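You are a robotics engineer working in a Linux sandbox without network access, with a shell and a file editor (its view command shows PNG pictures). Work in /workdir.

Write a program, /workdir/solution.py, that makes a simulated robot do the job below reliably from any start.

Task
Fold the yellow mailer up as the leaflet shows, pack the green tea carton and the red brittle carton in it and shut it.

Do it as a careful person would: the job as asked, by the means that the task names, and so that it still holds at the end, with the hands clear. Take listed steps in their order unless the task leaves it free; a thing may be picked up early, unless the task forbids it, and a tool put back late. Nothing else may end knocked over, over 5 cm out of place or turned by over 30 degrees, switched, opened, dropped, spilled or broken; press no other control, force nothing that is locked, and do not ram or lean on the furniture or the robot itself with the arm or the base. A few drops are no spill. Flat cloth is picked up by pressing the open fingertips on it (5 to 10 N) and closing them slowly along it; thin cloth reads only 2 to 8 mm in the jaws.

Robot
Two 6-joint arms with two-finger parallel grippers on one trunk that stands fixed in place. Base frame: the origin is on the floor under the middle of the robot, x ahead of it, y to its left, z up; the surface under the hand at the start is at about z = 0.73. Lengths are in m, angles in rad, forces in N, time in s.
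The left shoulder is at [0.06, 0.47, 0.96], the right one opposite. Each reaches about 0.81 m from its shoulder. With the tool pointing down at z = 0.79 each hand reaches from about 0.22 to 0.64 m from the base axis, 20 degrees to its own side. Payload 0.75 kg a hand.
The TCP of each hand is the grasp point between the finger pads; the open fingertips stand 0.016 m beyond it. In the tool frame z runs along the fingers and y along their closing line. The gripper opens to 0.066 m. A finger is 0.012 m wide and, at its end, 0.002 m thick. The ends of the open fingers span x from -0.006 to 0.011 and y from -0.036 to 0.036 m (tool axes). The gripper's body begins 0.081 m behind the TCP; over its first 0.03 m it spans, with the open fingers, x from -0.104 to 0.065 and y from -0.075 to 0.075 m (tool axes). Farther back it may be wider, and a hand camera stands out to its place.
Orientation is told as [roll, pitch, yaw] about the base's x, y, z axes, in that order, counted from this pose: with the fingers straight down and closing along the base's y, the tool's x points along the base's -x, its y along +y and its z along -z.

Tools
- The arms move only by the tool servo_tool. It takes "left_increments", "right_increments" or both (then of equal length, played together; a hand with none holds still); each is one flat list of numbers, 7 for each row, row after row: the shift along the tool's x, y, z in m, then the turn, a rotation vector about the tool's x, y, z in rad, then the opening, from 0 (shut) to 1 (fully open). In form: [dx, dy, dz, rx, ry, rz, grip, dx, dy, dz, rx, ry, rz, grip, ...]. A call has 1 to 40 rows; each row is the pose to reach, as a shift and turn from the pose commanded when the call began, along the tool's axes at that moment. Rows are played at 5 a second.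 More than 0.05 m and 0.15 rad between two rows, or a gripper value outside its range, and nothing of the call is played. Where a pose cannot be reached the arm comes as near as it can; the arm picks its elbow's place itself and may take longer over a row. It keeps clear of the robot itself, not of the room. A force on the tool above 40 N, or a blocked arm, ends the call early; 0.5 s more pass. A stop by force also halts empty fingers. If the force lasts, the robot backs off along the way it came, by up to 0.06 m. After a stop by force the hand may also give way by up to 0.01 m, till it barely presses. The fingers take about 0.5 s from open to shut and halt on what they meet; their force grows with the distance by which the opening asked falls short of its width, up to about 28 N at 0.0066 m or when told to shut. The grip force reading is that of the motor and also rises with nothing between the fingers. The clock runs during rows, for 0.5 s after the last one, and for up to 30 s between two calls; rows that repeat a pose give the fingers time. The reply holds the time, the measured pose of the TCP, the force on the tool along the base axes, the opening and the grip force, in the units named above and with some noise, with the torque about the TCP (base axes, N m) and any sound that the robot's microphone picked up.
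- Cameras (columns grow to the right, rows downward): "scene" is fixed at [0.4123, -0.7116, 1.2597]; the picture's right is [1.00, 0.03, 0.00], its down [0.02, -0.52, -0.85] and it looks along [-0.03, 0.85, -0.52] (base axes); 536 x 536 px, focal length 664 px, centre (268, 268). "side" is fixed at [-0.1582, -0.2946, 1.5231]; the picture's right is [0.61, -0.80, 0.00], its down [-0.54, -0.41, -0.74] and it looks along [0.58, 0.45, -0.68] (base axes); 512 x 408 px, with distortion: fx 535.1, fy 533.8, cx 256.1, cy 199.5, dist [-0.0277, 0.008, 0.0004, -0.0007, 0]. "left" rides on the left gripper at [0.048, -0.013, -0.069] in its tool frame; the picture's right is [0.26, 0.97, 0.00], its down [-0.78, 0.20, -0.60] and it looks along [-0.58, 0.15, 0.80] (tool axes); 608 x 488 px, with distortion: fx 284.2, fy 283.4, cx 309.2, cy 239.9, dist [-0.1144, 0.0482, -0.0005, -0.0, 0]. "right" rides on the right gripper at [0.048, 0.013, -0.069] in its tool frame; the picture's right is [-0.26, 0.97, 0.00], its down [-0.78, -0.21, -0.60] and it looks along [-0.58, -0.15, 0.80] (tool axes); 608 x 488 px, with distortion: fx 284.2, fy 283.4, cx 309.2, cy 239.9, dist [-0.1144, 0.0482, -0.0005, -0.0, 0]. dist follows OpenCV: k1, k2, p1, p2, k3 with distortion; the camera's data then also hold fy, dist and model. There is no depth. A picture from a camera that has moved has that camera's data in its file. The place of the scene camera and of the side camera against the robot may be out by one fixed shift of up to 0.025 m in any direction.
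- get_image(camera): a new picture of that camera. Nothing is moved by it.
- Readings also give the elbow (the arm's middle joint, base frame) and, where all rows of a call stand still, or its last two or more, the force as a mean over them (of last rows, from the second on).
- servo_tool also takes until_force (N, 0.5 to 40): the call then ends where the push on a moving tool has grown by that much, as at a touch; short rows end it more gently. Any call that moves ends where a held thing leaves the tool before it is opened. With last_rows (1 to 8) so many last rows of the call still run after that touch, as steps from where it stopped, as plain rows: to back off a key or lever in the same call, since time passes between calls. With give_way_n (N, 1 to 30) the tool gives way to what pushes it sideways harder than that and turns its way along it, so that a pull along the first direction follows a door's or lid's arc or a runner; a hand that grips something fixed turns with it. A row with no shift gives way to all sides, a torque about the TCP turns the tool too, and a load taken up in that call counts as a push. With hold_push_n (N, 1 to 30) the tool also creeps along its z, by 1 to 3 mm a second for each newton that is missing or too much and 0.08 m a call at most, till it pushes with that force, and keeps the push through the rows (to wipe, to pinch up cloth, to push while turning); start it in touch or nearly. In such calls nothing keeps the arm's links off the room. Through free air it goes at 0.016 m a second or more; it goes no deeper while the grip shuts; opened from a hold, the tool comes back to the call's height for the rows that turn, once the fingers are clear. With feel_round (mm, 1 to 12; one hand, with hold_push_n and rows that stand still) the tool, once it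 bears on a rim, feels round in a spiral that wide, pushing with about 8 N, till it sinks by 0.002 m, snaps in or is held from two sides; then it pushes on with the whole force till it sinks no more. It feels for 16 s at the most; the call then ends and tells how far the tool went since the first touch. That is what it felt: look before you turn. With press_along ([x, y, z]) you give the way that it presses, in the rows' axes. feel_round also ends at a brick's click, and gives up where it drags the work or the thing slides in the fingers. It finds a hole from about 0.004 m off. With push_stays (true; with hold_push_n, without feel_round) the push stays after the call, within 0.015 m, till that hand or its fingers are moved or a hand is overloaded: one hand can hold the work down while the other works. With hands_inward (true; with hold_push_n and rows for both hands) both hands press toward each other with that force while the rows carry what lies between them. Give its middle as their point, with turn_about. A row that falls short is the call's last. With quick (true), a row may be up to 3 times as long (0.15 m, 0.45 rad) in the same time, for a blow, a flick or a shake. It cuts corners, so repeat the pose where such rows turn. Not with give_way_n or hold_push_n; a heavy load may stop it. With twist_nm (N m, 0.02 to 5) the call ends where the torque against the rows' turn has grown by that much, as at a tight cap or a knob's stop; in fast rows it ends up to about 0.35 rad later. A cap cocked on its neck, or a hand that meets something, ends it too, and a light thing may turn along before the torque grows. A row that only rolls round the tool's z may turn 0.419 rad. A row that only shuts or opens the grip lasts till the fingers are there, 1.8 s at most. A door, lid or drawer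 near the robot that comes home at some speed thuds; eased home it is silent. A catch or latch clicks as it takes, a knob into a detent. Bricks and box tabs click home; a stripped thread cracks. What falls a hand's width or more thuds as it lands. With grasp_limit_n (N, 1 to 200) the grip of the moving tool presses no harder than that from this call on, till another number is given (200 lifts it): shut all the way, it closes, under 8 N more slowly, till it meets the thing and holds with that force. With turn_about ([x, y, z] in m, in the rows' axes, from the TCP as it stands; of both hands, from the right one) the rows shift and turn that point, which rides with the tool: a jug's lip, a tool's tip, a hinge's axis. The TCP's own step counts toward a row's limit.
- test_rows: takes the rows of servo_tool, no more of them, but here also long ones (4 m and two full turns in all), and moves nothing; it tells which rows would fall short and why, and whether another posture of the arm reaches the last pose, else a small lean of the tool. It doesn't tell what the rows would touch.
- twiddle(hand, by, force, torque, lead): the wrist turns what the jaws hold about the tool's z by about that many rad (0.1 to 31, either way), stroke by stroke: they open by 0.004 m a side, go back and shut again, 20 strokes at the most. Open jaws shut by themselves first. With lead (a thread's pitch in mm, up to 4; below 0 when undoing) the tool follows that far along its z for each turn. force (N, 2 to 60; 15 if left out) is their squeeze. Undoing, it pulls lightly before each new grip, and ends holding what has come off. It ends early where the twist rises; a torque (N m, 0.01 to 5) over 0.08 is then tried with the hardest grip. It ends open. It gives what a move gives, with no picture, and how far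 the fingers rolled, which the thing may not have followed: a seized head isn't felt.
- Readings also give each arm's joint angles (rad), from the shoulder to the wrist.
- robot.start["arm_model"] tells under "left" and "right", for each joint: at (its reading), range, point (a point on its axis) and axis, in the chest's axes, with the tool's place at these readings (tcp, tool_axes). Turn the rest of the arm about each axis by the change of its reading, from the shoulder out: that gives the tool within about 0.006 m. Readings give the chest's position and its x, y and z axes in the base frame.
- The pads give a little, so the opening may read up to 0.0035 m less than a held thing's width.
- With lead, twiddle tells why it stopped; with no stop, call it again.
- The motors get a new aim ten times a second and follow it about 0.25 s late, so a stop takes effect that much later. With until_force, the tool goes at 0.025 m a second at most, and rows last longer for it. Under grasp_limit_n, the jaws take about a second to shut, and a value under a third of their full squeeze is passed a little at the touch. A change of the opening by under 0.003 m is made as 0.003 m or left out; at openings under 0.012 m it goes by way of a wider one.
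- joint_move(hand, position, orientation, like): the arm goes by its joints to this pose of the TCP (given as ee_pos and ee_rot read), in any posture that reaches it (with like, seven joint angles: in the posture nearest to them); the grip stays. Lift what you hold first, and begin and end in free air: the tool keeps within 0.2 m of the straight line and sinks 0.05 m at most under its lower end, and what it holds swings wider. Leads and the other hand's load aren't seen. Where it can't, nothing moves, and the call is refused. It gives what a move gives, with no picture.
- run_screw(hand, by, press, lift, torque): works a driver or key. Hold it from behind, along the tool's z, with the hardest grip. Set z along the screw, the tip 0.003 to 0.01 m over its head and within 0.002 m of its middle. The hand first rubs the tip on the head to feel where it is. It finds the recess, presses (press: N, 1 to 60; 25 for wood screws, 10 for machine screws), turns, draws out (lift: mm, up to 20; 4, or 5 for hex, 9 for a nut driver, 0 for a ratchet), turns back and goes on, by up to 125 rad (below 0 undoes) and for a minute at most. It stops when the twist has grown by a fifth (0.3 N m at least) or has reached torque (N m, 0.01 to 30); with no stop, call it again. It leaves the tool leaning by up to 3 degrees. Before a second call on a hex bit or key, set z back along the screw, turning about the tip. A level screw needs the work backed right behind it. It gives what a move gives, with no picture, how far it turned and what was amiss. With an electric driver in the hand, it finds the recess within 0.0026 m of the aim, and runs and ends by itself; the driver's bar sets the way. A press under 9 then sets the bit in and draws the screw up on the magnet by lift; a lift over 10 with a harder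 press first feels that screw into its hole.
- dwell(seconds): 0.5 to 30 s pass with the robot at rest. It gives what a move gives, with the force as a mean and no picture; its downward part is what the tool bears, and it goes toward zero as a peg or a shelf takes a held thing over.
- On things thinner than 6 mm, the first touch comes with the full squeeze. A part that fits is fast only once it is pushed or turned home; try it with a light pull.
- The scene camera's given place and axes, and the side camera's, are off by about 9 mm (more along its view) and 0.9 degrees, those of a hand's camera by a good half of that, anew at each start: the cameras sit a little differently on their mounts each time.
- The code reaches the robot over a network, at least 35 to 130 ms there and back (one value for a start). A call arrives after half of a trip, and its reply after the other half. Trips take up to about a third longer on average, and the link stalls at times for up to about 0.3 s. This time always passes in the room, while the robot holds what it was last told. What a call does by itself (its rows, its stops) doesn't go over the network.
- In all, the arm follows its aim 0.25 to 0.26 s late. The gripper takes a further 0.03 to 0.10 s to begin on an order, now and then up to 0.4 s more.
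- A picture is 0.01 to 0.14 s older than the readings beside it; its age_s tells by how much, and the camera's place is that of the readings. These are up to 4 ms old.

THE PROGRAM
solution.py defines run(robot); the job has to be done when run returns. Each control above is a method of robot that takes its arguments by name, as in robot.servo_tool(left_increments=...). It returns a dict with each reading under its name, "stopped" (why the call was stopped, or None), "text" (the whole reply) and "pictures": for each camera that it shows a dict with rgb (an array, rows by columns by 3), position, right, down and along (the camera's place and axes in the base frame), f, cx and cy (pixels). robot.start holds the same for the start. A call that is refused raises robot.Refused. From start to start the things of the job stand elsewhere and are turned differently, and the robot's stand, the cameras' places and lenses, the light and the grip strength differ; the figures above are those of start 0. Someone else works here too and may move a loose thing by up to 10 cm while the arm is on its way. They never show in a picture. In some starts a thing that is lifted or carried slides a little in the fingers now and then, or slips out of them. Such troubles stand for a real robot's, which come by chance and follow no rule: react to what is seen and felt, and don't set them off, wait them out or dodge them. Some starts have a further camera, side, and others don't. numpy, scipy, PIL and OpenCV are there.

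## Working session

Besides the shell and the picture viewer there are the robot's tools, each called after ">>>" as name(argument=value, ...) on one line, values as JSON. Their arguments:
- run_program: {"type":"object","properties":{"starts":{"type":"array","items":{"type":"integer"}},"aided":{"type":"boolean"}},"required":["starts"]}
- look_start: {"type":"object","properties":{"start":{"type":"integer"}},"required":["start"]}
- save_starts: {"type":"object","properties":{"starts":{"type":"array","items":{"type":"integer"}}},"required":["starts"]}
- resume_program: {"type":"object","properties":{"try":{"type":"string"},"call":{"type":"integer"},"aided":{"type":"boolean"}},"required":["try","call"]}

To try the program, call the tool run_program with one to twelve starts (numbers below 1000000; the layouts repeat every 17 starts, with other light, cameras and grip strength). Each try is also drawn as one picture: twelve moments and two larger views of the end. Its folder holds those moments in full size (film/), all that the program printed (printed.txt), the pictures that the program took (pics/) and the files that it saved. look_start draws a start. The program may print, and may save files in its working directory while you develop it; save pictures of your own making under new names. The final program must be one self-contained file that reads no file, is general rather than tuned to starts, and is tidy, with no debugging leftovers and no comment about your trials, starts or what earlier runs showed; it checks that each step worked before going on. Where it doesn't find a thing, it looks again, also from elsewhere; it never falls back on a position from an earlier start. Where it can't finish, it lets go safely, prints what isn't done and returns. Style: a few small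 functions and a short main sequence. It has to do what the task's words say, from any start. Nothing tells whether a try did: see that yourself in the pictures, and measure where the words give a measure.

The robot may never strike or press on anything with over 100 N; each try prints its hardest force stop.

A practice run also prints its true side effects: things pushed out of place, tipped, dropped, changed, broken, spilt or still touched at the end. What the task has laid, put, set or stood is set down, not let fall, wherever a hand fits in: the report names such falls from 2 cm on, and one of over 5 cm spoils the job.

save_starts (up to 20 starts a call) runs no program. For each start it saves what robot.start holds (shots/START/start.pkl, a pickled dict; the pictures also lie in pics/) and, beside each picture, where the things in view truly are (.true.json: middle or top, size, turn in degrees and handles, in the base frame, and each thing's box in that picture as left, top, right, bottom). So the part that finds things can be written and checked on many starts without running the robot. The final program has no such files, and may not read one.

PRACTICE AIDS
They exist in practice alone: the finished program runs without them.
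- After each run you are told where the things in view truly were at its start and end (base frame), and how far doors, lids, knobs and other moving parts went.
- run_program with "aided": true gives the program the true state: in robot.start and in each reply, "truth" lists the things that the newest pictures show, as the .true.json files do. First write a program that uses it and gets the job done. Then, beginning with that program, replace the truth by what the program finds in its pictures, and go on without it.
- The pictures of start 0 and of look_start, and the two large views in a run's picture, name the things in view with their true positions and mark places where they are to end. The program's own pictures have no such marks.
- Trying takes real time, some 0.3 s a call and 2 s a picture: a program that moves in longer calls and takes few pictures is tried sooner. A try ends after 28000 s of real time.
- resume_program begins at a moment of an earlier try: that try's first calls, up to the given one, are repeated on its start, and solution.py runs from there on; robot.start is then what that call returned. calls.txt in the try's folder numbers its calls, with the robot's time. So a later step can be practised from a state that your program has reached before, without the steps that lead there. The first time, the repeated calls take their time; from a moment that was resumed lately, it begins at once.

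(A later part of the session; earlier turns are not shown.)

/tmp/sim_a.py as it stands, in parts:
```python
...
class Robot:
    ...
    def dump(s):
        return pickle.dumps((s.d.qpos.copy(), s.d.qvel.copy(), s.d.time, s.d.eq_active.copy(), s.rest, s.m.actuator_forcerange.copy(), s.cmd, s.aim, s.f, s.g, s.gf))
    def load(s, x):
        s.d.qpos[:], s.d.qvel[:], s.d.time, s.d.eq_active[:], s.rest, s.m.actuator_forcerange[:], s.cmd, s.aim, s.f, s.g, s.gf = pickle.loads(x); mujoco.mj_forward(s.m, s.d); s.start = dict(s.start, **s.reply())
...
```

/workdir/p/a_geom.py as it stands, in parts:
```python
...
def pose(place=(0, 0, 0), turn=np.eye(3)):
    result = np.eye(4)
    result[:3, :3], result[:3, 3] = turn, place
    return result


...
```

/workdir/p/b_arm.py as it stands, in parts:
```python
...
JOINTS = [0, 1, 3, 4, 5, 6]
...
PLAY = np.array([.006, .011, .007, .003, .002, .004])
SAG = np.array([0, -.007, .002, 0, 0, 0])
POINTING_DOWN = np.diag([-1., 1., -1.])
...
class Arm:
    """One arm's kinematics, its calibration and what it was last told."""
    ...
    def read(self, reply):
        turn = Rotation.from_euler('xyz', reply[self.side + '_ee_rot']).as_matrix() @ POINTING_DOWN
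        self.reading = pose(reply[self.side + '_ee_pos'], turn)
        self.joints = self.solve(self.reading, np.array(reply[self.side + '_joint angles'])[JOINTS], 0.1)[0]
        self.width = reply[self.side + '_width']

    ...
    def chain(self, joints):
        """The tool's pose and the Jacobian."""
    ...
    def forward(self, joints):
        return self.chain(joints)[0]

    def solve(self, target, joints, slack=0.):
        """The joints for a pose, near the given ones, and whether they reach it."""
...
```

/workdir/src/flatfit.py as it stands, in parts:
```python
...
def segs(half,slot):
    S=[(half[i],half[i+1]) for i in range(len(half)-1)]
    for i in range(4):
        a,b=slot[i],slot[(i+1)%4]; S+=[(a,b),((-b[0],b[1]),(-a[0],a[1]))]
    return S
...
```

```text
truly, at the start (base frame, m): yellow mailer middle [0.381, 0.134, 0.731], turned -80.0 degrees; green tea carton middle [0.434, 0.422, 0.739], turned 180.0 degrees; yellow mailer inside top [0.385, 0.135, 0.733], turned -80.0 degrees; red brittle carton middle [0.319, -0.181, 0.738], turned -143.0 degrees; yellow mailer left inner wall middle [0.346, 0.329, 0.731], turned to 0.0 degrees (shut 90.0, open 0.0); yellow mailer left wall top middle [0.353, 0.294, 0.731], turned to 0.0 degrees (shut 90.0, open 0.0); yellow mailer left back ear middle [0.447, 0.263, 0.731], turned to 0.0 degrees (shut 90.0, open 0.0); yellow mailer left outer wall middle [0.359, 0.259, 0.731], turned to -0.0 degrees (shut 90.0, open 0.0); yellow mailer right wall top middle [0.41, -0.025, 0.731], turned to 0.0 degrees (shut 90.0, open 0.0); yellow mailer right front ear middle [0.315, 0.006, 0.731], turned to -0.0 degrees (shut 90.0, open 0.0); yellow mailer right inner wall middle [0.416, -0.06, 0.731], turned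 to 0.0 degrees (shut 90.0, open 0.0); yellow mailer right outer wall middle [0.403, 0.01, 0.731], turned to -0.0 degrees (shut 90.0, open 0.0); yellow mailer left lid wing middle [0.536, 0.27, 0.731], turned to -0.0 degrees (shut 90.0, open 0.0); yellow mailer right back ear middle [0.488, 0.037, 0.731], turned to 0.0 degrees (shut 90.0, open 0.0); yellow mailer left front ear middle [0.275, 0.232, 0.731], turned to -0.0 degrees (shut 90.0, open 0.0); yellow mailer front wall middle [0.294, 0.119, 0.731], turned to 0.0 degrees (shut 90.0, open 0.0)
truly, at the end (base frame, m): yellow mailer middle [0.376, 0.039, 0.732], turned -83.0 degrees; yellow mailer right wall top middle [0.387, -0.051, 0.796], turned to 94.0 degrees (shut 90.0, open 0.0); yellow mailer right lid wing middle [0.386, -0.043, 0.772], turned to 89.0 degrees (shut 90.0, open 0.0); yellow mailer right outer wall middle [0.387, -0.054, 0.764], turned to 89.6 degrees (shut 90.0, open 0.0); yellow mailer right inner wall middle [0.386, -0.047, 0.764], turned to 85.4 degrees (shut 90.0, open 0.0); yellow mailer lid middle [0.376, 0.039, 0.796], turned to 89.5 degrees (shut 90.0, open 0.0); yellow mailer tuck flap middle [0.322, 0.032, 0.766], turned to 90.1 degrees (shut 90.0, open 0.0); yellow mailer front wall middle [0.319, 0.032, 0.764], turned to 89.2 degrees (shut 90.0, open 0.0); yellow mailer left wall top middle [0.364, 0.128, 0.796], turned to 94.8 degrees (shut 90.0, open 0.0); yellow mailer back wall middle [0.431, 0.046, 0.764], turned to 91.2 degrees (shut 90.0, open 0.0); yellow mailer left outer wall middle [0.364, 0.132, 0.764], turned to 89.6 degrees (shut 90.0, open 0.0); yellow mailer left lid wing middle [0.366, 0.121, 0.772], turned to 89.0 degrees (shut 90.0, open 0.0); yellow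 mailer left inner wall middle [0.365, 0.125, 0.764], turned to 84.5 degrees (shut 90.0, open 0.0); banded mug middle [0.389, -0.325, 0.77], turned -174.0 degrees; banded cup middle [0.282, -0.324, 0.762], turned -174.0 degrees; brass spoon middle [0.49, -0.32, 0.744], turned -90.0 degrees
truly, parts that move: yellow mailer left inner wall turns from 90 (shut) to 0 (open) degrees: 0 at the start, 0 to 101.8 on the way, 84.5 at the end; yellow mailer left wall top turns from 90 (shut) to 0 (open) degrees: 0 at the start, 0 to 96 on the way, 94.8 at the end; yellow mailer left back ear turns from 90 (shut) to 0 (open) degrees: 0 at the start, -8 to 159.9 on the way, 89.5 at the end; yellow mailer left outer wall turns from 90 (shut) to 0 (open) degrees: -0 at the start, -0.4 to 90.5 on the way, 89.6 at the end; yellow mailer right wall top turns from 90 (shut) to 0 (open) degrees: 0 at the start, -0.5 to 94 on the way, 94 at the end; yellow mailer right front ear turns from 90 (shut) to 0 (open) degrees: -0 at the start, -58.4 to 151.7 on the way, 89.5 at the end; yellow mailer right inner wall turns from 90 (shut) to 0 (open) degrees: 0 at the start, 0 to 107.4 on the way, 85.4 at the end; yellow mailer right outer wall turns from 90 (shut) to 0 (open) degrees: -0 at the start, -0 to 90.4 on the way, 89.6 at the end

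start 31: the program ran to its end; ended at 681 s after 357 calls; force stops 0; side effects: none; picture: runs/050_start31/film.png
truly, at the start (base frame, m): yellow mailer middle [0.247, 0.186, 0.731], turned -84.0 degrees; green tea carton middle [0.479, 0.446, 0.739], turned 92.0 degrees; yellow mailer inside top [0.251, 0.187, 0.733], turned -84.0 degrees; red brittle carton middle [0.436, -0.112, 0.738], turned 25.0 degrees; yellow mailer right wall top middle [0.263, 0.025, 0.731], turned to 0.0 degrees (shut 90.0, open 0.0); yellow mailer right inner wall middle [0.267, -0.01, 0.731], turned to 0.0 degrees (shut 90.0, open 0.0); yellow mailer right outer wall middle [0.26, 0.061, 0.731], turned to -0.0 degrees (shut 90.0, open 0.0); yellow mailer right back ear middle [0.346, 0.08, 0.731], turned to 0.0 degrees (shut 90.0, open 0.0); yellow mailer right front ear middle [0.171, 0.063, 0.731], turned to -0.0 degrees (shut 90.0, open 0.0); yellow mailer right lid wing middle [0.434, 0.098, 0.731], turned to 0.0 degrees (shut 90.0, open 0.0); yellow mailer back wall middle [0.336, 0.195, 0.731], turned to -0.0 degrees (shut 90.0, open 0.0); yellow mailer front wall middle [0.159, 0.178, 0.731], turned to 0.0 degrees (shut 90.0, open 0.0); yellow mailer lid middle [0.423, 0.204, 0.731], turned to -0.0 degrees (shut 90.0, open 0.0); yellow mailer left back ear middle [0.323, 0.309, 0.731], turned to 0.0 degrees (shut 90.0, open 0.0); yellow mailer left lid wing middle [0.413, 0.309, 0.731], turned to -0.0 degrees (shut 90.0, open 0.0); yellow mailer left inner wall middle [0.228, 0.382, 0.731], turned to 0.0 degrees (shut 90.0, open 0.0)
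truly, at the end (base frame, m): yellow mailer middle [0.362, 0.032, 0.731], turned -87.0 degrees; yellow mailer right wall top middle [0.367, -0.058, 0.796], turned to 93.3 degrees (shut 90.0, open 0.0); yellow mailer right lid wing middle [0.366, -0.05, 0.772], turned to 89.0 degrees (shut 90.0, open 0.0); yellow mailer right outer wall middle [0.367, -0.061, 0.764], turned to 89.6 degrees (shut 90.0, open 0.0); yellow mailer right front ear middle [0.335, -0.059, 0.763], turned to 89.5 degrees (shut 90.0, open 0.0); yellow mailer right inner wall middle [0.367, -0.054, 0.764], turned to 86.1 degrees (shut 90.0, open 0.0); yellow mailer lid middle [0.362, 0.032, 0.796], turned to 89.0 degrees (shut 90.0, open 0.0); banded mug middle [0.339, -0.274, 0.77], turned -174.0 degrees; yellow mailer tuck flap middle [0.308, 0.03, 0.767], turned to 90.7 degrees (shut 90.0, open 0.0); yellow mailer front wall middle [0.305, 0.03, 0.764], turned to 89.2 degrees (shut 90.0, open 0.0); yellow mailer left wall top middle [0.358, 0.123, 0.796], turned to 94.6 degrees (shut 90.0, open 0.0); yellow mailer back wall middle [0.418, 0.035, 0.764], turned to 91.2 degrees (shut 90.0, open 0.0); banded cup middle [0.232, -0.274, 0.762], turned -174.0 degrees; yellow mailer left outer wall middle [0.358, 0.126, 0.764], turned to 89.6 degrees (shut 90.0, open 0.0); yellow mailer left lid wing middle [0.358, 0.115, 0.772], turned to 89.0 degrees (shut 90.0, open 0.0); yellow mailer left inner wall middle [0.358, 0.119, 0.764], turned to 84.7 degrees (shut 90.0, open 0.0)
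truly, parts that move: yellow mailer right wall top turns from 90 (shut) to 0 (open) degrees: 0 at the start, -0.5 to 93.3 on the way, 93.3 at the end; yellow mailer right inner wall turns from 90 (shut) to 0 (open) degrees: 0 at the start, 0 to 109.9 on the way, 86.1 at the end; yellow mailer right outer wall turns from 90 (shut) to 0 (open) degrees: -0 at the start, -0 to 90.4 on the way, 89.6 at the end; yellow mailer right back ear turns from 90 (shut) to 0 (open) degrees: 0 at the start, -9.1 to 156.2 on the way, 89.5 at the end; yellow mailer right front ear turns from 90 (shut) to 0 (open) degrees: -0 at the start, -50.6 to 149.6 on the way, 89.5 at the end; yellow mailer right lid wing turns from 90 (shut) to 0 (open) degrees: 0 at the start, -19.3 to 89 on the way, 89 at the end; yellow mailer back wall turns from 90 (shut) to 0 (open) degrees: -0 at the start, -0 to 140.6 on the way, 91.2 at the end; yellow mailer front wall turns from 90 (shut) to 0 (open) degrees: 0 at the start, 0 to 152.8 on the way, 89.2 at the end

start 32: the program ran to its end; ended at 355 s after 257 calls; force stops 1, the hardest at 46 N; side effects: none; picture: runs/050_start32/film.png
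truly, at the start (base frame, m): yellow mailer middle [0.307, 0.099, 0.731], turned -73.0 degrees; green tea carton middle [0.341, 0.451, 0.739], turned 115.0 degrees; yellow mailer inside top [0.311, 0.1, 0.733], turned -73.0 degrees; red brittle carton middle [0.55, -0.12, 0.738], turned 117.0 degrees; green tea mat middle [0.377, -0.715, 0.732], turned -90.0 degrees; banded mug middle [0.389, -0.416, 0.77], turned 177.0 degrees; small mesh pot middle [0.515, -0.435, 0.774], turned -180.0 degrees; banded cup middle [0.282, -0.416, 0.762], turned 177.0 degrees; tea setting leaflet middle [0.674, -0.695, 0.863], turned -90.0 degrees; cup tray middle [0.34, -0.37, 0.738], turned -90.0 degrees; banded mug middle [0.389, -0.324, 0.77], turned -174.0 degrees; yellow mailer left lid wing middle [0.444, 0.252, 0.731], turned to -0.0 degrees (shut 90.0, open 0.0); yellow mailer left back ear middle [0.357, 0.234, 0.731], turned to 0.0 degrees (shut 90.0, open 0.0); banded cup middle [0.282, -0.324, 0.762], turned -174.0 degrees; yellow mailer left inner wall middle [0.249, 0.287, 0.731], turned to 0.0 degrees (shut 90.0, open 0.0); brass spoon middle [0.49, -0.32, 0.744], turned -90.0 degrees
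truly, at the end (base frame, m): yellow mailer middle [0.375, 0.127, 0.732], turned -88.0 degrees; green tea carton middle [0.341, 0.451, 0.739], turned 115.0 degrees; yellow mailer inside top [0.379, 0.128, 0.733], turned -88.0 degrees; red brittle carton middle [0.567, -0.134, 0.738], turned 0.0 degrees; yellow mailer left lid wing middle [0.479, 0.225, 0.842], turned to 59.0 degrees (shut 90.0, open 0.0); yellow mailer left inner wall middle [0.37, 0.324, 0.732], turned to -0.0 degrees (shut 90.0, open 0.0); yellow mailer left wall top middle [0.371, 0.289, 0.732], turned to 0.1 degrees (shut 90.0, open 0.0); yellow mailer right inner wall middle [0.381, -0.07, 0.732], turned to 0.0 degrees (shut 90.0, open 0.0); yellow mailer left outer wall middle [0.372, 0.253, 0.732], turned to -0.0 degrees (shut 90.0, open 0.0); yellow mailer left back ear middle [0.446, 0.244, 0.757], turned to -1.4 degrees (shut 90.0, open 0.0); yellow mailer right wall top middle [0.38, -0.034, 0.732], turned to 0.2 degrees (shut 90.0, open 0.0); yellow mailer left front ear middle [0.284, 0.24, 0.732], turned to 0.3 degrees (shut 90.0, open 0.0); yellow mailer right lid wing middle [0.502, 0.025, 0.831], turned to -1.3 degrees (shut 90.0, open 0.0); yellow mailer right outer wall middle [0.379, 0.001, 0.732], turned to 0.0 degrees (shut 90.0, open 0.0); yellow mailer right back ear middle [0.452, 0.015, 0.758], turned to 1.2 degrees (shut 90.0, open 0.0); yellow mailer right front ear middle [0.291, 0.01, 0.732], turned to 1.1 degrees (shut 90.0, open 0.0)
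truly, parts that move: yellow mailer left lid wing turns from 90 (shut) to 0 (open) degrees: -0 at the start, -0 to 108 on the way, 59 at the end; yellow mailer left back ear turns from 90 (shut) to 0 (open) degrees: 0 at the start, -1.5 to 0 on the way, -1.4 at the end; yellow mailer left inner wall turns from 90 (shut) to 0 (open) degrees: 0 at the start, -0.2 to 0.1 on the way, -0 at the end; yellow mailer right wall top turns from 90 (shut) to 0 (open) degrees: 0 at the start, 0 to 0.2 on the way, 0.2 at the end; yellow mailer right inner wall turns from 90 (shut) to 0 (open) degrees: 0 at the start, 0 to 0 on the way, 0 at the end; yellow mailer right outer wall turns from 90 (shut) to 0 (open) degrees: -0 at the start, -0 to 2.8 on the way, 0 at the end; yellow mailer right front ear turns from 90 (shut) to 0 (open) degrees: -0 at the start, -0 to 2.6 on the way, 1.1 at the end; yellow mailer left outer wall turns from 90 (shut) to 0 (open) degrees: -0 at the start, -0.1 to 0.4 on the way, -0 at the end

start 33: the program ran to its end; ended at 636 s after 305 calls; force stops 0; side effects: none; picture: runs/050_start33/film.png
truly, at the start (base frame, m): yellow mailer middle [0.319, 0.116, 0.731], turned -104.0 degrees; green tea carton middle [0.356, 0.514, 0.739], turned 146.0 degrees; yellow mailer inside top [0.323, 0.115, 0.733], turned -104.0 degrees; red brittle carton middle [0.37, -0.18, 0.738], turned -123.0 degrees; yellow mailer right outer wall middle [0.288, -0.006, 0.731], turned to -0.0 degrees (shut 90.0, open 0.0); yellow mailer right wall top middle [0.279, -0.041, 0.731], turned to 0.0 degrees (shut 90.0, open 0.0); yellow mailer right inner wall middle [0.27, -0.075, 0.731], turned to 0.0 degrees (shut 90.0, open 0.0);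 yellow mailer right back ear middle [0.375, -0.018, 0.731], turned to 0.0 degrees (shut 90.0, open 0.0); yellow mailer right front ear middle [0.205, 0.026, 0.731], turned to -0.0 degrees (shut 90.0, open 0.0); yellow mailer back wall middle [0.405, 0.093, 0.731], turned to -0.0 degrees (shut 90.0, open 0.0); yellow mailer front wall middle [0.233, 0.138, 0.731], turned to 0.0 degrees (shut 90.0, open 0.0); yellow mailer left inner wall middle [0.368, 0.307, 0.731], turned to 0.0 degrees (shut 90.0, open 0.0); yellow mailer right lid wing middle [0.464, -0.031, 0.731], turned to 0.0 degrees (shut 90.0, open 0.0); yellow mailer left wall top middle [0.359, 0.272, 0.731], turned to 0.0 degrees (shut 90.0, open 0.0); yellow mailer lid middle [0.49, 0.072, 0.731], turned to -0.0 degrees (shut 90.0, open 0.0); yellow mailer left outer wall middle [0.35, 0.238, 0.731], turned to -0.0 degrees (shut 90.0, open 0.0)
truly, at the end (base frame, m): yellow mailer middle [0.373, 0.038, 0.731], turned -87.0 degrees; yellow mailer right wall top middle [0.378, -0.052, 0.796], turned to 93.7 degrees (shut 90.0, open 0.0); yellow mailer left wall top middle [0.369, 0.128, 0.796], turned to 94.4 degrees (shut 90.0, open 0.0); yellow mailer right outer wall middle [0.378, -0.055, 0.764], turned to 89.6 degrees (shut 90.0, open 0.0); yellow mailer right lid wing middle [0.378, -0.044, 0.771], turned to 89.0 degrees (shut 90.0, open 0.0); yellow mailer left outer wall middle [0.369, 0.132, 0.764], turned to 89.6 degrees (shut 90.0, open 0.0); yellow mailer left lid wing middle [0.37, 0.121, 0.771], turned to 89.0 degrees (shut 90.0, open 0.0); yellow mailer right inner wall middle [0.378, -0.048, 0.764], turned to 85.7 degrees (shut 90.0, open 0.0); yellow mailer left inner wall middle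 [0.369, 0.125, 0.764], turned to 85.0 degrees (shut 90.0, open 0.0); banded mug middle [0.389, -0.325, 0.77], turned -174.0 degrees; yellow mailer lid middle [0.374, 0.038, 0.795], turned to 89.9 degrees (shut 90.0, open 0.0); banded cup middle [0.282, -0.324, 0.762], turned -174.0 degrees; yellow mailer tuck flap middle [0.32, 0.036, 0.765], turned to 89.8 degrees (shut 90.0, open 0.0); yellow mailer front wall middle [0.317, 0.036, 0.764], turned to 89.2 degrees (shut 90.0, open 0.0); yellow mailer back wall middle [0.429, 0.041, 0.764], turned to 91.2 degrees (shut 90.0, open 0.0); brass spoon middle [0.49, -0.32, 0.744], turned -90.0 degrees
truly, parts that move: yellow mailer right outer wall turns from 90 (shut) to 0 (open) degrees: -0 at the start, -0 to 90.4 on the way, 89.6 at the end; yellow mailer right wall top turns from 90 (shut) to 0 (open) degrees: 0 at the start, -0.5 to 93.7 on the way, 93.7 at the end; yellow mailer right inner wall turns from 90 (shut) to 0 (open) degrees: 0 at the start, 0 to 108.9 on the way, 85.7 at the end; yellow mailer right back ear turns from 90 (shut) to 0 (open) degrees: 0 at the start, -8 to 150.8 on the way, 89.5 at the end; yellow mailer right front ear turns from 90 (shut) to 0 (open) degrees: -0 at the start, -47.1 to 154.3 on the way, 89.5 at the end; yellow mailer back wall turns from 90 (shut) to 0 (open) degrees: -0 at the start, -0 to 140.1 on the way, 91.2 at the end; yellow mailer front wall turns from 90 (shut) to 0 (open) degrees: 0 at the start, 0 to 151.9 on the way, 89.2 at the end; yellow mailer left inner wall turns from 90 (shut) to 0 (open) degrees: 0 at the start, 0 to 108.3 on the way, 85 at the end
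```

```bash
cd /workdir; for k in 18 19 20 23 24 25 27 28 30 31 32 33; do echo "== $k: $(awk '/^## /{s=$2} /^Trouble/{sub(/Trouble: /,""); printf "[%s] %s ", s, substr($0,1,60)} /DONE/{printf "%s", $0}' runs/050_start$k/log.txt)"; done
```

```text
== 18: [7] the right ears do not stay in. [9] the green tea carton is not in the box. [12] stopped in row 4 (left hand): the force on the tool passed i [12] a pose is out of reach. [12] a pose is out of reach. [12] a pose is out of reach. NOT DONE shut the lid
== 19: [3] stopped in row 21 (right hand): the force on the tool passed [4] the mailer does not slide into place. [4] the mailer does not slide into place. [4] the mailer does not slide into place. [4] the mailer does not slide into place. NOT DONE raise the front wall
== 20: [9] the green tea carton is not in the box. [9] a pose is out of reach. [9] the mailer is not seen clearly. [9] the mailer is not seen clearly. NOT DONE pack the green carton
== 23: [9] the green tea carton is not in the box. [9] the green tea carton is not in sight. [9] the green tea carton is not in sight. [9] the green tea carton is not in sight. NOT DONE pack the green carton
== 24: [1] the red brittle carton is not in the fingers. DONE
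== 25: [6] stopped in row 28 (left hand): the arm was blocked (hand on  [9] the green tea carton is not in the box. [9] the green tea carton is not in sight. [9] the green tea carton is not in sight. [9] the green tea carton is not in sight. NOT DONE pack the green carton
== 27: [3] stopped in row 37 (right hand): the force on the tool passed [9] the green tea carton is not in the box. DONE
== 28: [1] the right hand cannot reach [ 0.465 -0.084  0.753]. DONE
== 30: [9] the green tea carton is not in the box. [12] the lid does not stay shut. [12] the left hand cannot reach [0.288 0.124 0.734]. [12] the left hand cannot reach [0.289 0.124 0.733]. [12] the left hand cannot reach [0.289 0.124 0.734]. NOT DONE shut the lid
== 31: [12] the lid does not stay shut. [12] the left hand cannot reach [0.289 0.151 0.742]. [12] the left hand cannot reach [0.287 0.145 0.745]. [12] the left hand cannot reach [0.289 0.151 0.742]. NOT DONE shut the lid
== 32: [1] the right hand cannot reach [ 0.553 -0.128  0.753]. [3] stopped in row 17 (right hand): the force on the tool passed [3] the lid has not come up. [4] the mailer does not slide into place. [4] the left hand cannot reach [0.432 0.255 0.883]. [4] the left hand cannot reach [0.43  0.246 0.886]. [4] the left hand cannot reach [0.43  0.246 0.886]. NOT DONE raise the front wall
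== 33: DONE
```

```bash
cd /workdir && grep -H "in box" runs/050_start*/log.txt | sed 's/runs.050_start//; s/.log.txt: */ /' | tr '\n' ';'; echo; for k in 19 27 32; do echo "=== $k"; ./lg 050_start$k 3 4 | cut -c1-170 | head -44; done
```

```text
18 in box 0.31 ('11,-3,3', 95);18 in box 0.41 ('-3,5,3', 89);18 in box 0.61 ('-5,-20,22', 87);20 in box 0.32 ('3,4,3', 91);20 in box 0.00 ('130,35,3', 56);23 in box 0.25 False;23 in box 0.36 False;23 in box 0.35 False;23 in box 0.35 False;24 in box 0.45 ('0,9,3', 89);24 in box 0.45 ('-14,-5,22', 89);25 in box 0.34 ('-5,6,3', 87);25 in box 0.38 ('-6,3,3', 88);25 in box 0.37 ('-4,3,3', 86);25 in box 0.37 ('-5,3,3', 86);27 in box 0.39 False;27 in box 0.43 ('-3,1,3', 91);27 in box 0.57 ('-7,-4,22', 88);28 in box 0.41 ('7,5,3', 86);28 in box 0.57 ('-5,-3,22', 89);30 in box 0.39 ('-3,5,3', 89);30 in box 0.42 ('-9,6,3', 87);30 in box 0.57 ('-7,-6,22', 87);31 in box 0.41 False;31 in box 0.56 ('-8,-8,22', 92);33 in box 0.41 ('1,9,3', 88);33 in box 0.55 ('-9,0,22', 91);
=== 19
## 3 lift the lid
44   SEE 217 0.90 335,122,5 moved 5,2,5 vs 0,-2,-1 
49   SEE 219 0.91 333,123,1 moved 3,3,1 vs 0,-1,-1 
50 t65 hold err 6,-4,3 w0 F -6,-5,30 | 335,126 3 | 
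54   SEE 103 0.81 336,126,3 moved 3,3,1 vs 1,0,0 
55 t73 pried err -2,7,-10 w66 F 0,7,-4 | 335,125 3 | LLW 37
59   SEE 112 0.83 336,125,3 moved 0,-1,0 vs 1,0,0 LLW 13
61 t85 hold err 6,-2,4 w0 F -3,-10,35 | 338,135 1 | LLW 14
65   SEE 129 0.80 339,134,1 moved 3,9,-2 vs 1,-1,0 
TEXT 66 ['stops so far: 1, the hardest at 46 N', 'stopped in row 21 (right hand): the force on the tool passed its limit at 46 N (the readings are from after the stop)']
Trouble: stopped in row 21 (right hand): the force on the tool passed its limit at 46 N (the readings are from after the stop).
66 t92 TROUBLE  | 339,135 1 tilt 3 | BW 19 lid 4.0 LLW 18 RFE 2.9 ROW 3.1
TEXT 67 ['stops so far: 1, the hardest at 46 N']
TEXT 68 ['stops so far: 1, the hardest at 46 N']
TEXT 69 ['stops so far: 1, the hardest at 46 N']
TEXT 70 ['stops so far: 1, the hardest at 46 N']
TEXT 71 ['stops so far: 1, the hardest at 46 N']
TEXT 72 ['stops so far: 1, the hardest at 46 N']
TEXT 73 ['stops so far: 1, the hardest at 46 N']
TEXT 74 ['stops so far: 1, the hardest at 46 N']
77   SEE 207 0.83 335,137,3 moved -3,3,2 vs 0,-1,0 BW 0(4)
TEXT 78 ['stops so far: 1, the hardest at 46 N']
TEXT 79 ['stops so far: 1, the hardest at 46 N']
82   SEE 165 0.77 325,119,2 moved -5,-1,2 vs 0,-1,0 BW 0(5)
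TEXT 83 ['stops so far: 1, the hardest at 46 N']
83 t119 hold err 3,2,4 w0 F 0,-5,26 | 326,122 2 | BW 4.9 lid? -1.5 LLW? 15 RFE 0.8 ROW 0.1
TEXT 84 ['stops so far: 1, the hardest at 46 N']
87   SEE 122 0.78 327,122,2 moved 2,2,0 vs 1,0,0 
TEXT 88 ['stops so far: 1, the hardest at 46 N']
TEXT 89 ['stops so far: 1, the hardest at 46 N']
89 t133 swung err 6,1,7 w66 F 5,0,-4 | 329,121 0 | BW 101 lid 5.5
TEXT 90 ['stops so far: 1, the hardest at 46 N']
93   SEE 79 0.75 329,120,0 moved 2,-2,-2 vs 0,-1,0 BW 51 lid 1(6)
TEXT 94 ['stops so far: 1, the hardest at 46 N']
## 4 raise the front wall
TEXT 95 ['stops so far: 1, the hardest at 46 N']
TEXT 96 ['stops so far: 1, the hardest at 46 N']
99   SEE 191 0.88 370,122,4 moved -18,2,4 vs 0,-1,0 lid -0(6)
TEXT 100 ['stops so far: 1, the hardest at 46 N']
TEXT 101 ['stops so far: 1, the hardest at 46 N']
104   SEE 196 0.88 375,121,4 moved -13,1,4 vs 0,-1,0 lid -1(6)
TEXT 105 ['stops so far: 1, the hardest at 46 N']
TEXT 106 ['stops so far: 1, the hardest at 46 N']
109   SEE 194 0.88 376,121,4 moved -12,1,4 vs 0,-2,0 lid -1(6)
=== 27
## 3 lift the lid
49   SEE 207 0.84 315,124,7 moved 5,4,7 vs 3,8,0 
55   SEE 225 0.86 316,123,3 moved 6,3,3 vs 3,7,0 
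61   SEE 223 0.86 317,125,2 moved 7,5,2 vs 3,7,0 
62 t81 hold err 5,-3,3 w0 F -3,-3,28 | 316,120 4 | 
67   SEE 116 0.78 319,127,4 moved 2,2,2 vs 3,7,0 
68 t89 pried err -3,8,-9 w66 F -2,7,-2 | 315,118 4 | LLW 36
73   SEE 115 0.72 318,126,4 moved -1,-2,1 vs 3,8,0 LLW 15
TEXT 75 ['stops so far: 1, the hardest at 40 N', 'stopped in row 37 (right hand): the force on the tool passed its limit at 40 N (the readings are from after the stop)']
Trouble: stopped in row 37 (right hand): the force on the tool passed its limit at 40 N (the readings are from after the stop).
75 t102 TROUBLE  | 321,131 3 | LLW 14
TEXT 76 ['stops so far: 1, the hardest at 40 N']
TEXT 77 ['stops so far: 1, the hardest at 40 N']
TEXT 78 ['stops so far: 1, the hardest at 40 N']
TEXT 79 ['stops so far: 1, the hardest at 40 N']
TEXT 80 ['stops so far: 1, the hardest at 40 N']
TEXT 81 ['stops so far: 1, the hardest at 40 N']
TEXT 82 ['stops so far: 1, the hardest at 40 N']
TEXT 83 ['stops so far: 1, the hardest at 40 N']
87   SEE 264 0.84 322,140,3 moved 4,14,-2 vs 3,9,1 
TEXT 88 ['stops so far: 1, the hardest at 40 N']
TEXT 89 ['stops so far: 1, the hardest at 40 N']
93   SEE 228 0.86 327,121,0 moved 3,1,0 vs 3,7,0 
TEXT 94 ['stops so far: 1, the hardest at 40 N']
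94 t131 hold err 2,0,4 w0 F -3,-11,31 | 325,116 0 | 
TEXT 95 ['stops so far: 1, the hardest at 40 N']
99   SEE 179 0.77 328,124,0 moved 0,3,0 vs 3,8,0 
TEXT 100 ['stops so far: 1, the hardest at 40 N']
TEXT 101 ['stops so far: 1, the hardest at 40 N']
101 t146 swung err 8,2,4 w66 F 6,1,-5 | 330,115 -3 | BW 103 lid 5.2 LLW 16 RLW -3.6
TEXT 102 ['stops so far: 1, the hardest at 40 N']
106   SEE 94 0.71 333,122,-3 moved 5,-2,-3 vs 3,7,0 BW 52 lid 1(5)
TEXT 107 ['stops so far: 1, the hardest at 40 N']
## 4 raise the front wall
TEXT 108 ['stops so far: 1, the hardest at 40 N']
TEXT 109 ['stops so far: 1, the hardest at 40 N']
113   SEE 193 0.78 377,121,-2 moved -11,1,-2 vs 3,7,1 lid 0(5)
TEXT 114 ['stops so far: 1, the hardest at 40 N']
TEXT 115 ['stops so far: 1, the hardest at 40 N']
119   SEE 191 0.79 385,120,-1 moved -3,0,-1 vs 3,7,0 lid -0(5)
TEXT 120 ['stops so far: 1, the hardest at 40 N']
TEXT 121 ['stops so far: 1, the hardest at 40 N']
TEXT 122 ['stops so far: 1, the hardest at 40 N']
122 t188 tilted err -1,-1,-2 w2 F -7,0,-1 | 367,117 0 tilt 42 | FW 42 BW 53 lid -0.3 LLW -25 ROW 2.4 RLW? -1.3
=== 32
## 3 lift the lid
68   SEE 241 0.84 319,113,7 moved 2,-7,7 vs 6,-4,0 
74   SEE 247 0.85 321,120,4 moved 4,0,4 vs 5,-3,0 
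80   SEE 250 0.86 322,123,2 moved 5,3,2 vs 6,-3,-1 
81 t100 hold err 6,-4,3 w0 F -9,-9,29 | 319,128 4 | 
86   SEE 118 0.73 326,125,3 moved 5,2,2 vs 7,-3,-1 
87 t108 pried err -11,-14,-8 w66 F 4,-3,-5 | 319,128 4 | LLW 5.9
92   SEE 126 0.73 326,125,3 moved -1,0,0 vs 7,-3,-1 LLW 6
97   SEE 114 0.72 326,124,3 moved 0,0,0 vs 7,-4,-1 
98 t118 pried err -5,-2,-10 w66 F 1,4,-4 | 319,128 4 | LLW 49
103   SEE 126 0.73 325,124,4 moved -1,0,0 vs 6,-4,0 LLW 22
105 t131 hold err 8,-2,4 w0 F -3,-11,36 | 323,141 3 | LLW 21
110   SEE 174 0.77 330,138,2 moved 5,14,-2 vs 7,-3,-1 
TEXT 111 ['stops so far: 1, the hardest at 46 N', 'stopped in row 17 (right hand): the force on the tool passed its limit at 46 N (the readings are from after the stop)']
Trouble: stopped in row 17 (right hand): the force on the tool passed its limit at 46 N (the readings are from after the stop).
111 t137 TROUBLE  | 322,142 3 tilt 3 | BW 4.0 lid 2.5 LLW 25 RFE 2.6 RBE 2.3 ROW 2.8
TEXT 112 ['stops so far: 1, the hardest at 46 N']
TEXT 113 ['stops so far: 1, the hardest at 46 N']
TEXT 114 ['stops so far: 1, the hardest at 46 N']
TEXT 115 ['stops so far: 1, the hardest at 46 N']
TEXT 116 ['stops so far: 1, the hardest at 46 N']
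TEXT 117 ['stops so far: 1, the hardest at 46 N']
TEXT 118 ['stops so far: 1, the hardest at 46 N']
TEXT 119 ['stops so far: 1, the hardest at 46 N']
123   SEE 262 0.83 327,140,3 moved -3,1,1 vs 6,-3,-1 
TEXT 124 ['stops so far: 1, the hardest at 46 N']
TEXT 125 ['stops so far: 1, the hardest at 46 N']
129   SEE 246 0.85 323,119,3 moved -6,-1,3 vs 6,-4,0 
TEXT 130 ['stops so far: 1, the hardest at 46 N']
130 t165 hold err 1,0,4 w0 F -2,-8,28 | 318,124 3 | BW -0.0 lid? 0.3 LLW? 22 ROW 0.0
TEXT 131 ['stops so far: 1, the hardest at 46 N']
135   SEE 166 0.75 326,122,3 moved 3,3,0 vs 8,-2,0 
TEXT 136 ['stops so far: 1, the hardest at 46 N']
TEXT 137 ['stops so far: 1, the hardest at 46 N']
137 t179 swung err 12,5,4 w66 F 6,3,-4 | 331,119 -5 tilt 1 | BW 96 lid 4.2 LLW 108
TEXT 138 ['stops so far: 1, the hardest at 46 N']
142   SEE 112 0.70 337,116,-6 moved 11,-6,-8 vs 6,-3,-1 BW 35 lid 0(4) LLW 56
Trouble: the lid has not come up.
142 t182 TROUBLE  | 331,119 -5 | BW 35 LLW 57
TEXT 143 ['stops so far: 1, the hardest at 46 N']
TEXT 144 ['stops so far: 1, the hardest at 46 N']
TEXT 145 ['stops so far: 1, the hardest at 46 N']
TEXT 146 ['stops so far: 1, the hardest at 46 N']
TEXT 147 ['stops so far: 1, the hardest at 46 N']
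```

```bash
cd /workdir && sed -i "s#| grep -v '^STATE\\\\|misfit' |#| grep -v \"^STATE\\\\|misfit\\\\|so far[^']*'\\\\]\" | sed -E \"s/'stops so far[^']*', //; s/ \\\\(the readings are from after the stop\\\\)//\" |#" lg && cat lg && cat > an9.py <<'E'
import pickle, glob, numpy as np, sys
np.set_printoptions(precision=1, suppress=True, linewidth=200)
J=[0,1,3,4,5,6]; PLAY = np.array([.006, .011, .007, .003, .002, .004]); SAG = np.array([0, -.007, .002, 0, 0, 0])
def track(d):
    f = open(d+'/track.pkl','rb'); out=[]
    while True:
        try: out.append(pickle.load(f))
        except EOFError: return out
if __name__ == '__main__':
  for d in sorted(glob.glob(f'runs/{sys.argv[1]}_start*')):
    T = track(d)
    for h in ('left','right'):
        R = [t[3][h] for t in T if t[3][h]['moved'] and not t[2] and np.abs(t[3][h]['push']).max()==0 and t[3][h]['ee_pos'][2] > .83 and (t[3][h]['width'] > .009 or t[3][h]['width'] < .0008)]
        aim = np.array([r['goal']-r['offsets']+r['lead']+SAG for r in R]); q = np.array([np.array(r['joint angles'])[J] for r in R]); s = np.array([r['lead']/PLAY for r in R])
        e = aim-q; P=[];S=[];N=[]
        for j in range(6):
            k = np.abs(s[:,j])>.99; up, dn = np.median(e[k&(s[:,j]>0),j]), np.median(e[k&(s[:,j]<0),j]); P.append((up-dn)/2); S.append((up+dn)/2); N.append(np.median(np.abs(e[k,j]-S[-1]-P[-1]*s[k,j]))*1.5)
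        print(d[-2:], h[0], len(R), 'play', np.array(P)*1000, 'sag', np.array(S)*1000, 'noise', np.array(N)*1000)
E
python3 an9.py 050
```

```text
#!/bin/bash
# lg run [from-step]
awk -v a="${2:-0}" -v b="${3:-99}" '/^## /{on=($2>=a && $2<=b)} on' runs/$1/log.txt | grep -v "^STATE\|misfit\|so far[^']*'\]" | sed -E "s/'stops so far[^']*', //; s/ \(the readings are from after the stop\)//" | sed -E 's/ (L|R)(FE|BE|WT|IW) -?[0-9]+\((8[0-9]|9[0-9])\)//g; s/; the commanded pose is now the measured one//' | cut -c1-200
18 l 67 play [ 3.5 10.2  9.4  3.3  1.9  4.7] sag [-0.  -3.1  0.8 -2.5 -1.6  1.7] noise [3.9 3.7 5.  7.4 6.6 7.1]
18 r 41 play [ 4.1 10.9  7.4 -4.7  0.1  3.3] sag [  0.5 -15.2  -1.6  17.9   2.6  -7.9] noise [8.  5.8 5.  9.5 6.2 7.4]
19 l 63 play [2.1 6.3 9.6 2.3 1.3 5.7] sag [-0.8  3.8  1.2  2.6  1.1  1.1] noise [3.3 5.9 5.9 5.5 5.2 6.5]
19 r 28 play [ 3.5 13.8  8.9 11.1  1.5  7.9] sag [ 0.1 -3.  -2.4  5.6 -0.2 -2.6] noise [ 2.8  4.7  3.   9.8  4.9 11.3]
20 l 48 play [4.9 9.8 8.1 6.2 3.6 7.7] sag [ 1.7 -5.7  0.9 -3.9 -0.4  2.6] noise [3.9 5.5 5.6 9.1 5.5 8. ]
20 r 37 play [ 4.4 12.5  9.6  2.9  3.   6.6] sag [-0.8  2.4 -4.8 -5.2 -0.7  4.1] noise [2.9 8.1 6.  6.5 4.7 5.1]
23 l 62 play [5.2 8.2 8.4 1.8 1.1 5.9] sag [ 0.2 -6.2  2.9  0.6 -5.5 -2. ] noise [2.8 5.9 3.3 6.8 4.6 5.1]
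23 r 33 play [ 3.5 10.2  9.4  1.5  4.5  4.5] sag [  3.1   2.5  -6.8 -15.6   0.2  16. ] noise [5.5 5.6 4.  6.  5.8 6.7]
24 l 40 play [ 4.1 10.1  7.7  3.5  1.7  6.1] sag [ 0.5 -3.8  3.7  1.4 -4.1 -0.2] noise [2.4 3.4 3.4 6.6 3.5 5.8]
24 r 37 play [ 5.1 12.4  7.1  1.7  1.2  3.6] sag [-0.4 -3.6 -1.  -3.8 -3.8  2.6] noise [2.4 4.  4.3 7.1 3.7 7.2]
25 l 72 play [ 0.6  8.4 12.6  1.   3.3  4.8] sag [-2.8  5.3 -9.1  0.8 -3.5  3. ] noise [5.8 7.1 9.4 6.9 6.2 8.2]
25 r 43 play [ 2.8 12.6  7.8 -2.   1.1  2.4] sag [  1.7   5.3 -17.2 -14.4  10.8   9.1] noise [ 3.9 10.7 19.2 12.8 14.5 14.7]
27 l 57 play [ 4.4 10.4  8.   4.8  3.1  6.1] sag [ 1.4 -1.3 -1.3  0.   0.1 -0.5] noise [4.6 4.3 6.3 8.9 4.8 9.3]
27 r 34 play [ 3.3 10.6  8.8  4.4  1.8  6.1] sag [ 0.2 -0.4 -6.5  0.6  0.8 -1.6] noise [ 2.1  6.5  9.8 12.6  7.1 10. ]
28 l 43 play [ 7.3 11.5  7.9  3.8  4.8  6.1] sag [ 0.8 -1.2  1.4 10.2  0.5 -5.3] noise [3.3 4.7 4.5 7.4 8.1 7.3]
28 r 41 play [ 3.3 12.2  7.3  0.5  2.5  3.2] sag [ 0.4 -2.3 -0.6 -7.5 -3.4  6. ] noise [2.4 4.8 7.2 8.2 5.8 7.8]
30 l 61 play [5.3 9.3 7.9 3.1 3.5 7.6] sag [ 2.2 -0.9 -3.1 -5.7 -0.6  2.9] noise [4.  5.4 7.8 8.6 3.1 9.3]
30 r 57 play [ 3.6 12.5  8.6  0.4  2.8  6.8] sag [ 2.4  0.8 -6.  -8.3 -1.2  7.1] noise [ 3.5  6.2  6.2 14.   4.  10.3]
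31 l 56 play [5.8 9.  8.1 3.1 2.5 6.2] sag [ 1.9 -4.1 -2.5 -6.  -1.6  0.7] noise [ 3.5  3.4  6.5 10.3  3.8 12.6]
31 r 52 play [ 3.3 12.7 11.7  1.5  0.8  7.2] sag [  1.1   2.6 -11.7  -7.6   1.7   8.7] noise [ 2.9  6.   7.7  6.9  8.  10.1]
32 l 59 play [6.4 9.4 8.9 3.9 1.7 6.7] sag [-4.9 -1.5  7.6  6.5 -2.9 -4.5] noise [6.2 3.2 5.5 7.7 5.3 7.2]
32 r 29 play [ 3.3 13.4  7.9  9.3  2.6  7.8] sag [ 0.8 -3.  -2.9  2.2 -3.4 -0.6] noise [ 1.3  4.2  3.   9.9  3.8 10.7]
33 l 35 play [4.3 9.2 7.  3.  4.5 5.3] sag [ 2.8 -5.3  3.1  9.9 -2.  -3.7] noise [3.6 5.3 3.5 5.9 5.5 3.2]
33 r 30 play [ 4.9 11.5  7.9  2.4  1.9  7.3] sag [ 0.5 -3.9 -0.8 -7.4 -1.7  6.7] noise [ 3.1  7.4  7.6 10.5  4.7  5.9]
```

```bash
cd /workdir && cat > an10.py <<'E'
import sys, glob, pickle
for f in ('p/a_geom.py','p/b_arm.py'): exec(open(f).read())
from an9 import track
def arms_of(d):
    A = pickle.load(open(d+'/s1.state','rb'))[1]; out = {}
    for h in A: out[h] = Arm.__new__(Arm); out[h].__dict__.update(A[h])
    return out
def table(d, h):
    a = arms_of(d)[h]; rows = []
    for n, t, st, R in track(d):
        r = R[h]; T = pose(r['ee_pos'], Rotation.from_euler('xyz', r['ee_rot']).as_matrix() @ POINTING_DOWN)
        q = a.solve(T, np.array(r['joint angles'])[JOINTS], .1)[0]; aim = a.solve(r['command'], q, .1)[0]
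        rows.append(dict(r, n=n, t=t, stop=st, q=q, aim=aim, T=T, J=a.chain(q)[1], want=a.forward(r['goal']-r['offsets']), free=r['moved'] and not st and np.abs(r['push']).max()==0 and r['ee_pos'][2] > .83 and (r['width'] > .009 or r['width'] < .0008)))
    return rows
if __name__ == '__main__':
  import pickle
  ALL = {}
  for d in sorted(glob.glob(f'runs/{sys.argv[1]}_start*')):
    for h in ('left','right'):
        ALL[d,h] = R = table(d, h); stops = [r['n'] for r in R if r['stop']]; R = [r for r in R if r['free']]
        e = np.array([r['aim']-r['q'] for r in R]); s = np.array([r['lead']/PLAY for r in R]); P=[];S=[];N=[]
        for j in range(6):
            k = np.abs(s[:,j])>.99; up, dn = np.median(e[k&(s[:,j]>0),j]), np.median(e[k&(s[:,j]<0),j]); P.append((up-dn)/2); S.append((up+dn)/2); N.append(np.median(np.abs(e[k,j]-S[-1]-P[-1]*s[k,j]))*1.5)
        x = np.array([r['T'][:3,3]-r['want'][:3,3] for r in R])*1000
        print(d[-2:], h[0], 'play', np.int_(np.array(P)*1000), 'sag', np.int_(np.array(S)*1000), 'noise', np.int_(np.array(N)*1000), 'xyz', np.median(x,0).round(1), x.std(0).round(1), stops if h=='left' else '')
  pickle.dump(ALL, open('/tmp/all.pkl','wb'))
E
python3 an10.py 050
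```

```text
18 l play [ 3 10  8  2  1  4] sag [ 0 -2  0 -2 -1  1] noise [3 4 5 7 6 7] xyz [0.1 0.1 1.5] [ 2.   2.5 17.1] [354]
18 r play [ 4 11  7 -5  0  4] sag [  0 -14  -1  17   2  -8] noise [7 6 4 9 4 5] xyz [ 0.5 -3.6 -6.8] [3.8 3.6 5.5] 
19 l play [2 6 9 2 1 5] sag [0 3 0 2 1 1] noise [3 6 4 5 5 6] xyz [1.1 0.7 4.8] [2.  1.8 1.8] [66]
19 r play [ 3 13  9 10  1  7] sag [ 0 -3 -2  5  0 -3] noise [ 1  4  3 10  4 12] xyz [-0.4 -1.2  0.2] [1.6 2.2 3.6] 
20 l play [ 5 10  8  6  3  7] sag [ 2 -4  1 -3 -1  1] noise [4 5 4 9 6 7] xyz [0.6 0.2 1.3] [ 5.9  6.4 16.4] []
20 r play [ 4 13 10  3  2  7] sag [ 0  1 -3 -4 -2  2] noise [3 7 7 6 5 6] xyz [-1.6 -0.7  2.2] [1.8 1.3 2.8] 
23 l play [5 9 8 1 1 5] sag [ 0 -5  2  1 -4 -2] noise [3 5 4 7 4 5] xyz [0.3 0.5 1.1] [3.2 2.5 2.9] []
23 r play [ 2 10  8  0  4  3] sag [  3   1  -6 -16   0  16] noise [4 5 3 4 6 6] xyz [-0.9 -1.   2. ] [1.5 1.9 2.7] 
24 l play [ 4 10  7  2  2  5] sag [ 0 -4  3  1 -3  0] noise [2 3 3 5 3 5] xyz [0.7 0.3 1.7] [2.  1.2 1.5] []
24 r play [ 4 12  6  2  1  4] sag [ 0 -3  0 -3 -3  3] noise [2 3 4 7 3 6] xyz [-1.1  0.2  1.1] [1.6 1.2 2.2] 
25 l play [ 0  8 12  0  3  4] sag [-3  5 -9  0 -3  2] noise [4 6 9 7 6 8] xyz [-4.2  0.9  1.1] [3.6 2.  2.1] [132]
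25 r play [ 2 12  8 -1  0  2] sag [  1   5 -17 -14  10   8] noise [ 4 10 19 11 14 14] xyz [-1.5 -1.5  2. ] [2.7 2.5 2. ] 
27 l play [ 3 10  8  4  2  5] sag [ 1 -1  0  0  0 -1] noise [4 3 5 9 4 9] xyz [0.6 1.1 1.6] [2.1 1.4 1.9] [75, 177, 338]
27 r play [ 3 10  8  6  1  6] sag [ 0  0 -6 -1  0  0] noise [ 2  6  8 11  8 10] xyz [-1.  -1.3  1.3] [2.  2.2 4.3] 
28 l play [ 7 11  8  4  4  6] sag [ 1 -1  0  9  0 -5] noise [4 4 3 6 7 6] xyz [0.4 1.4 1. ] [2.3 1.9 1.9] [279]
28 r play [ 2 12  7  1  1  2] sag [ 0 -2  0 -7 -3  4] noise [2 4 6 8 6 6] xyz [-0.8  0.3  1.8] [1.8 1.5 2.1] 
30 l play [5 9 7 3 3 7] sag [ 2  0 -3 -6  0  2] noise [ 4  5  7  9  3 10] xyz [-0.9  0.5  1.4] [2.6 1.7 1.6] [146, 147, 303]
30 r play [ 3 11  9  0  2  6] sag [ 1  0 -5 -9  0  5] noise [ 3  6  6 14  4 12] xyz [-0.8 -0.6  1.8] [1.5 1.5 2.3] 
31 l play [5 8 7 3 2 7] sag [ 1 -4 -2 -5 -1  0] noise [ 2  3  6 11  3 12] xyz [-1.2  0.3  0.3] [2.5 1.3 1.4] [146]
31 r play [ 3 12 11  1  0  6] sag [  1   2 -12  -7   1   8] noise [ 2  6  7  7  7 11] xyz [-1.6 -1.2  1.7] [1.7 1.6 1.8] 
32 l play [6 9 9 4 1 6] sag [-5 -1  7  6 -3 -4] noise [5 2 5 8 5 7] xyz [ 1.  -0.7  2.7] [4.  2.9 1.3] [111]
32 r play [ 3 12  7  8  1  8] sag [ 0 -2 -3  1 -2  0] noise [ 2  3  3  8  4 10] xyz [-0.5 -1.6 -0.2] [1.4 1.4 3.9] 
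33 l play [4 8 6 2 3 6] sag [ 2 -5  3 10 -2 -4] noise [3 4 3 5 4 3] xyz [1.2 1.7 0.7] [2.1 1.6 2.2] []
33 r play [ 4 11  7  2  1  5] sag [ 0 -3  0 -7 -2  6] noise [3 7 9 7 4 8] xyz [-0.5 -0.   1.1] [1.7 1.9 2.5] 
```

```bash
cd /workdir && cat > an11.py <<'E'
import sys, pickle
for f in ('p/a_geom.py','p/b_arm.py'): exec(open(f).read())
np.set_printoptions(precision=1, suppress=True, linewidth=200)
ALL = pickle.load(open('/tmp/all.pkl','rb'))
def skew(p): return np.array([[0,-p[2],p[1]],[p[2],0,-p[0]],[-p[1],p[0],0]])
P0 = np.array([.37,.1,.8]); segs = []; rows = []
for (d,h), R in ALL.items():
    seg = None
    for r in R:
        if r['stop'] or seg is None: seg = len(segs); segs.append([d[-2:], h, r['n'] if r['stop'] else 0, 0, r['stop'] and r['stop'][-45:]])
        if r['free'] and np.abs(r['aim']-r['q']).max() < .06 and np.linalg.cond(r['J']) < 60:
            segs[seg][3] += 1; G = np.eye(6); G[:3,3:] = -skew(r['T'][:3,3]-P0)
            rows.append((seg, h, np.linalg.solve(r['J'], G), r['lead']/PLAY, r['aim']-r['q'], r))
n = 24 + 6*len(segs); A = np.zeros((6*len(rows), n)); b = np.zeros(6*len(rows))
for i,(seg,h,G,s,e,r) in enumerate(rows):
    k = 12*(h=='right'); A[6*i:6*i+6, k:k+6] = np.diag(s); A[6*i:6*i+6, k+6:k+12] = np.eye(6); A[6*i:6*i+6, 24+6*seg:30+6*seg] = G; b[6*i:6*i+6] = e
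prior = np.r_[np.full(24, 1/.05), np.tile(np.repeat([1/.004, 1/.01], 3), len(segs))]
w = np.full(len(b), 1/.005)
for _ in range(4):
    x = np.linalg.solve((A.T*w**2)@A + np.diag(prior**2), (A.T*w**2)@b); res = b - A@x; w = 1/.005/np.sqrt(1+(res/.008)**2)
print((x[:24].reshape(4,6)*1000)); print('res', np.median(np.abs(res.reshape(-1,6)),0)*1500)
for i,s in enumerate(segs):
    if s[3] > 5: print(*s[:4], np.int_((x[24+6*i:30+6*i]*1000).round()), s[4] or '')
E
python3 an11.py
```

```text
[[ 4.4  9.3  8.7  3.3  2.5  6.1]
 [ 2.5 -7.4 -6.1 -1.5 -1.1  1.5]
 [ 3.7 11.8  8.6  2.7  2.2  5.1]
 [ 1.5 -3.  -8.4 -1.7 -2.8  0.4]]
res [3.1 4.6 4.3 4.9 4.4 5.7]
18 left 0 49 [-3  2 -4  5 10  3] 
18 left 354 16 [ 0  5 -4  8  7  6] ); the commanded pose is now the measured one
18 right 0 25 [-4  3 10 20 10  0] 
18 right 354 16 [ 1 -5 -3 -7  6 -6] ); the commanded pose is now the measured one
19 left 0 8 [-3  3 -4  3  9  2] 
19 left 66 55 [-4  1 -7  3 22  3] ); the commanded pose is now the measured one
19 right 66 24 [-1 -2 -3 -4  6 -1] ); the commanded pose is now the measured one
20 left 0 46 [-4  2 -4  5 11  1] 
20 right 0 37 [-1 -3 -5 -8  8 -3] 
23 left 0 62 [-3  1 -4  1 10  2] 
23 right 0 33 [ -1  -4  -7 -15   7  -4] 
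24 left 0 40 [-3  2 -4  3  8  1] 
24 right 0 37 [-1 -3 -3 -7  3 -2] 
25 left 0 20 [-3  0 -3  0 12  1] 
25 left 132 52 [ 4  1 -4  2  9 11] ); the commanded pose is now the measured one
25 right 0 14 [ 0 -3 -4 -6  2 -1] 
25 right 132 29 [ -4  -3  -8 -20  11  11] ); the commanded pose is now the measured one
27 left 0 11 [-3  0 -3 -3 11  2] 
27 left 75 22 [-5  1 -3  1 23  3] ); the commanded pose is now the measured one
27 left 177 22 [-1  2 -3  4  8  4] l; the commanded pose is now the measured one
27 right 177 22 [-1 -2 -4 -7 12 -2] l; the commanded pose is now the measured one
28 left 0 42 [-4  0 -2 -4 12  0] 
28 right 0 36 [ -1  -3  -5 -10   5  -5] 
30 left 0 21 [-5  0 -3 -1 15  1] 
30 left 147 22 [ 0  2 -3  6  6  3] l; the commanded pose is now the measured one
30 left 303 18 [-1  1 -5 10 14  0] l; the commanded pose is now the measured one
30 right 0 15 [-1 -3 -3 -6  4  1] 
30 right 147 22 [-3 -2 -6 -9 11 -1] l; the commanded pose is now the measured one
30 right 303 20 [ -2  -4  -7 -15   4   0] l; the commanded pose is now the measured one
31 left 0 20 [-4  1 -3 -1 12  1] 
31 left 146 36 [-1  3 -4  9  9  5] l; the commanded pose is now the measured one
31 right 0 14 [-1 -3 -4 -8  6 -2] 
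31 right 146 38 [ -2  -2  -6 -11  16  -2] l; the commanded pose is now the measured one
32 left 0 14 [-4  1 -4  2 13  1] 
32 left 111 45 [-3  3 -5 -1 17 11] ); the commanded pose is now the measured one
32 right 111 23 [-1 -2 -3 -6  6 -3] ); the commanded pose is now the measured one
33 left 0 35 [-4  0 -2 -5 12  3] 
33 right 0 30 [-1 -3 -4 -9  5 -2] 
```

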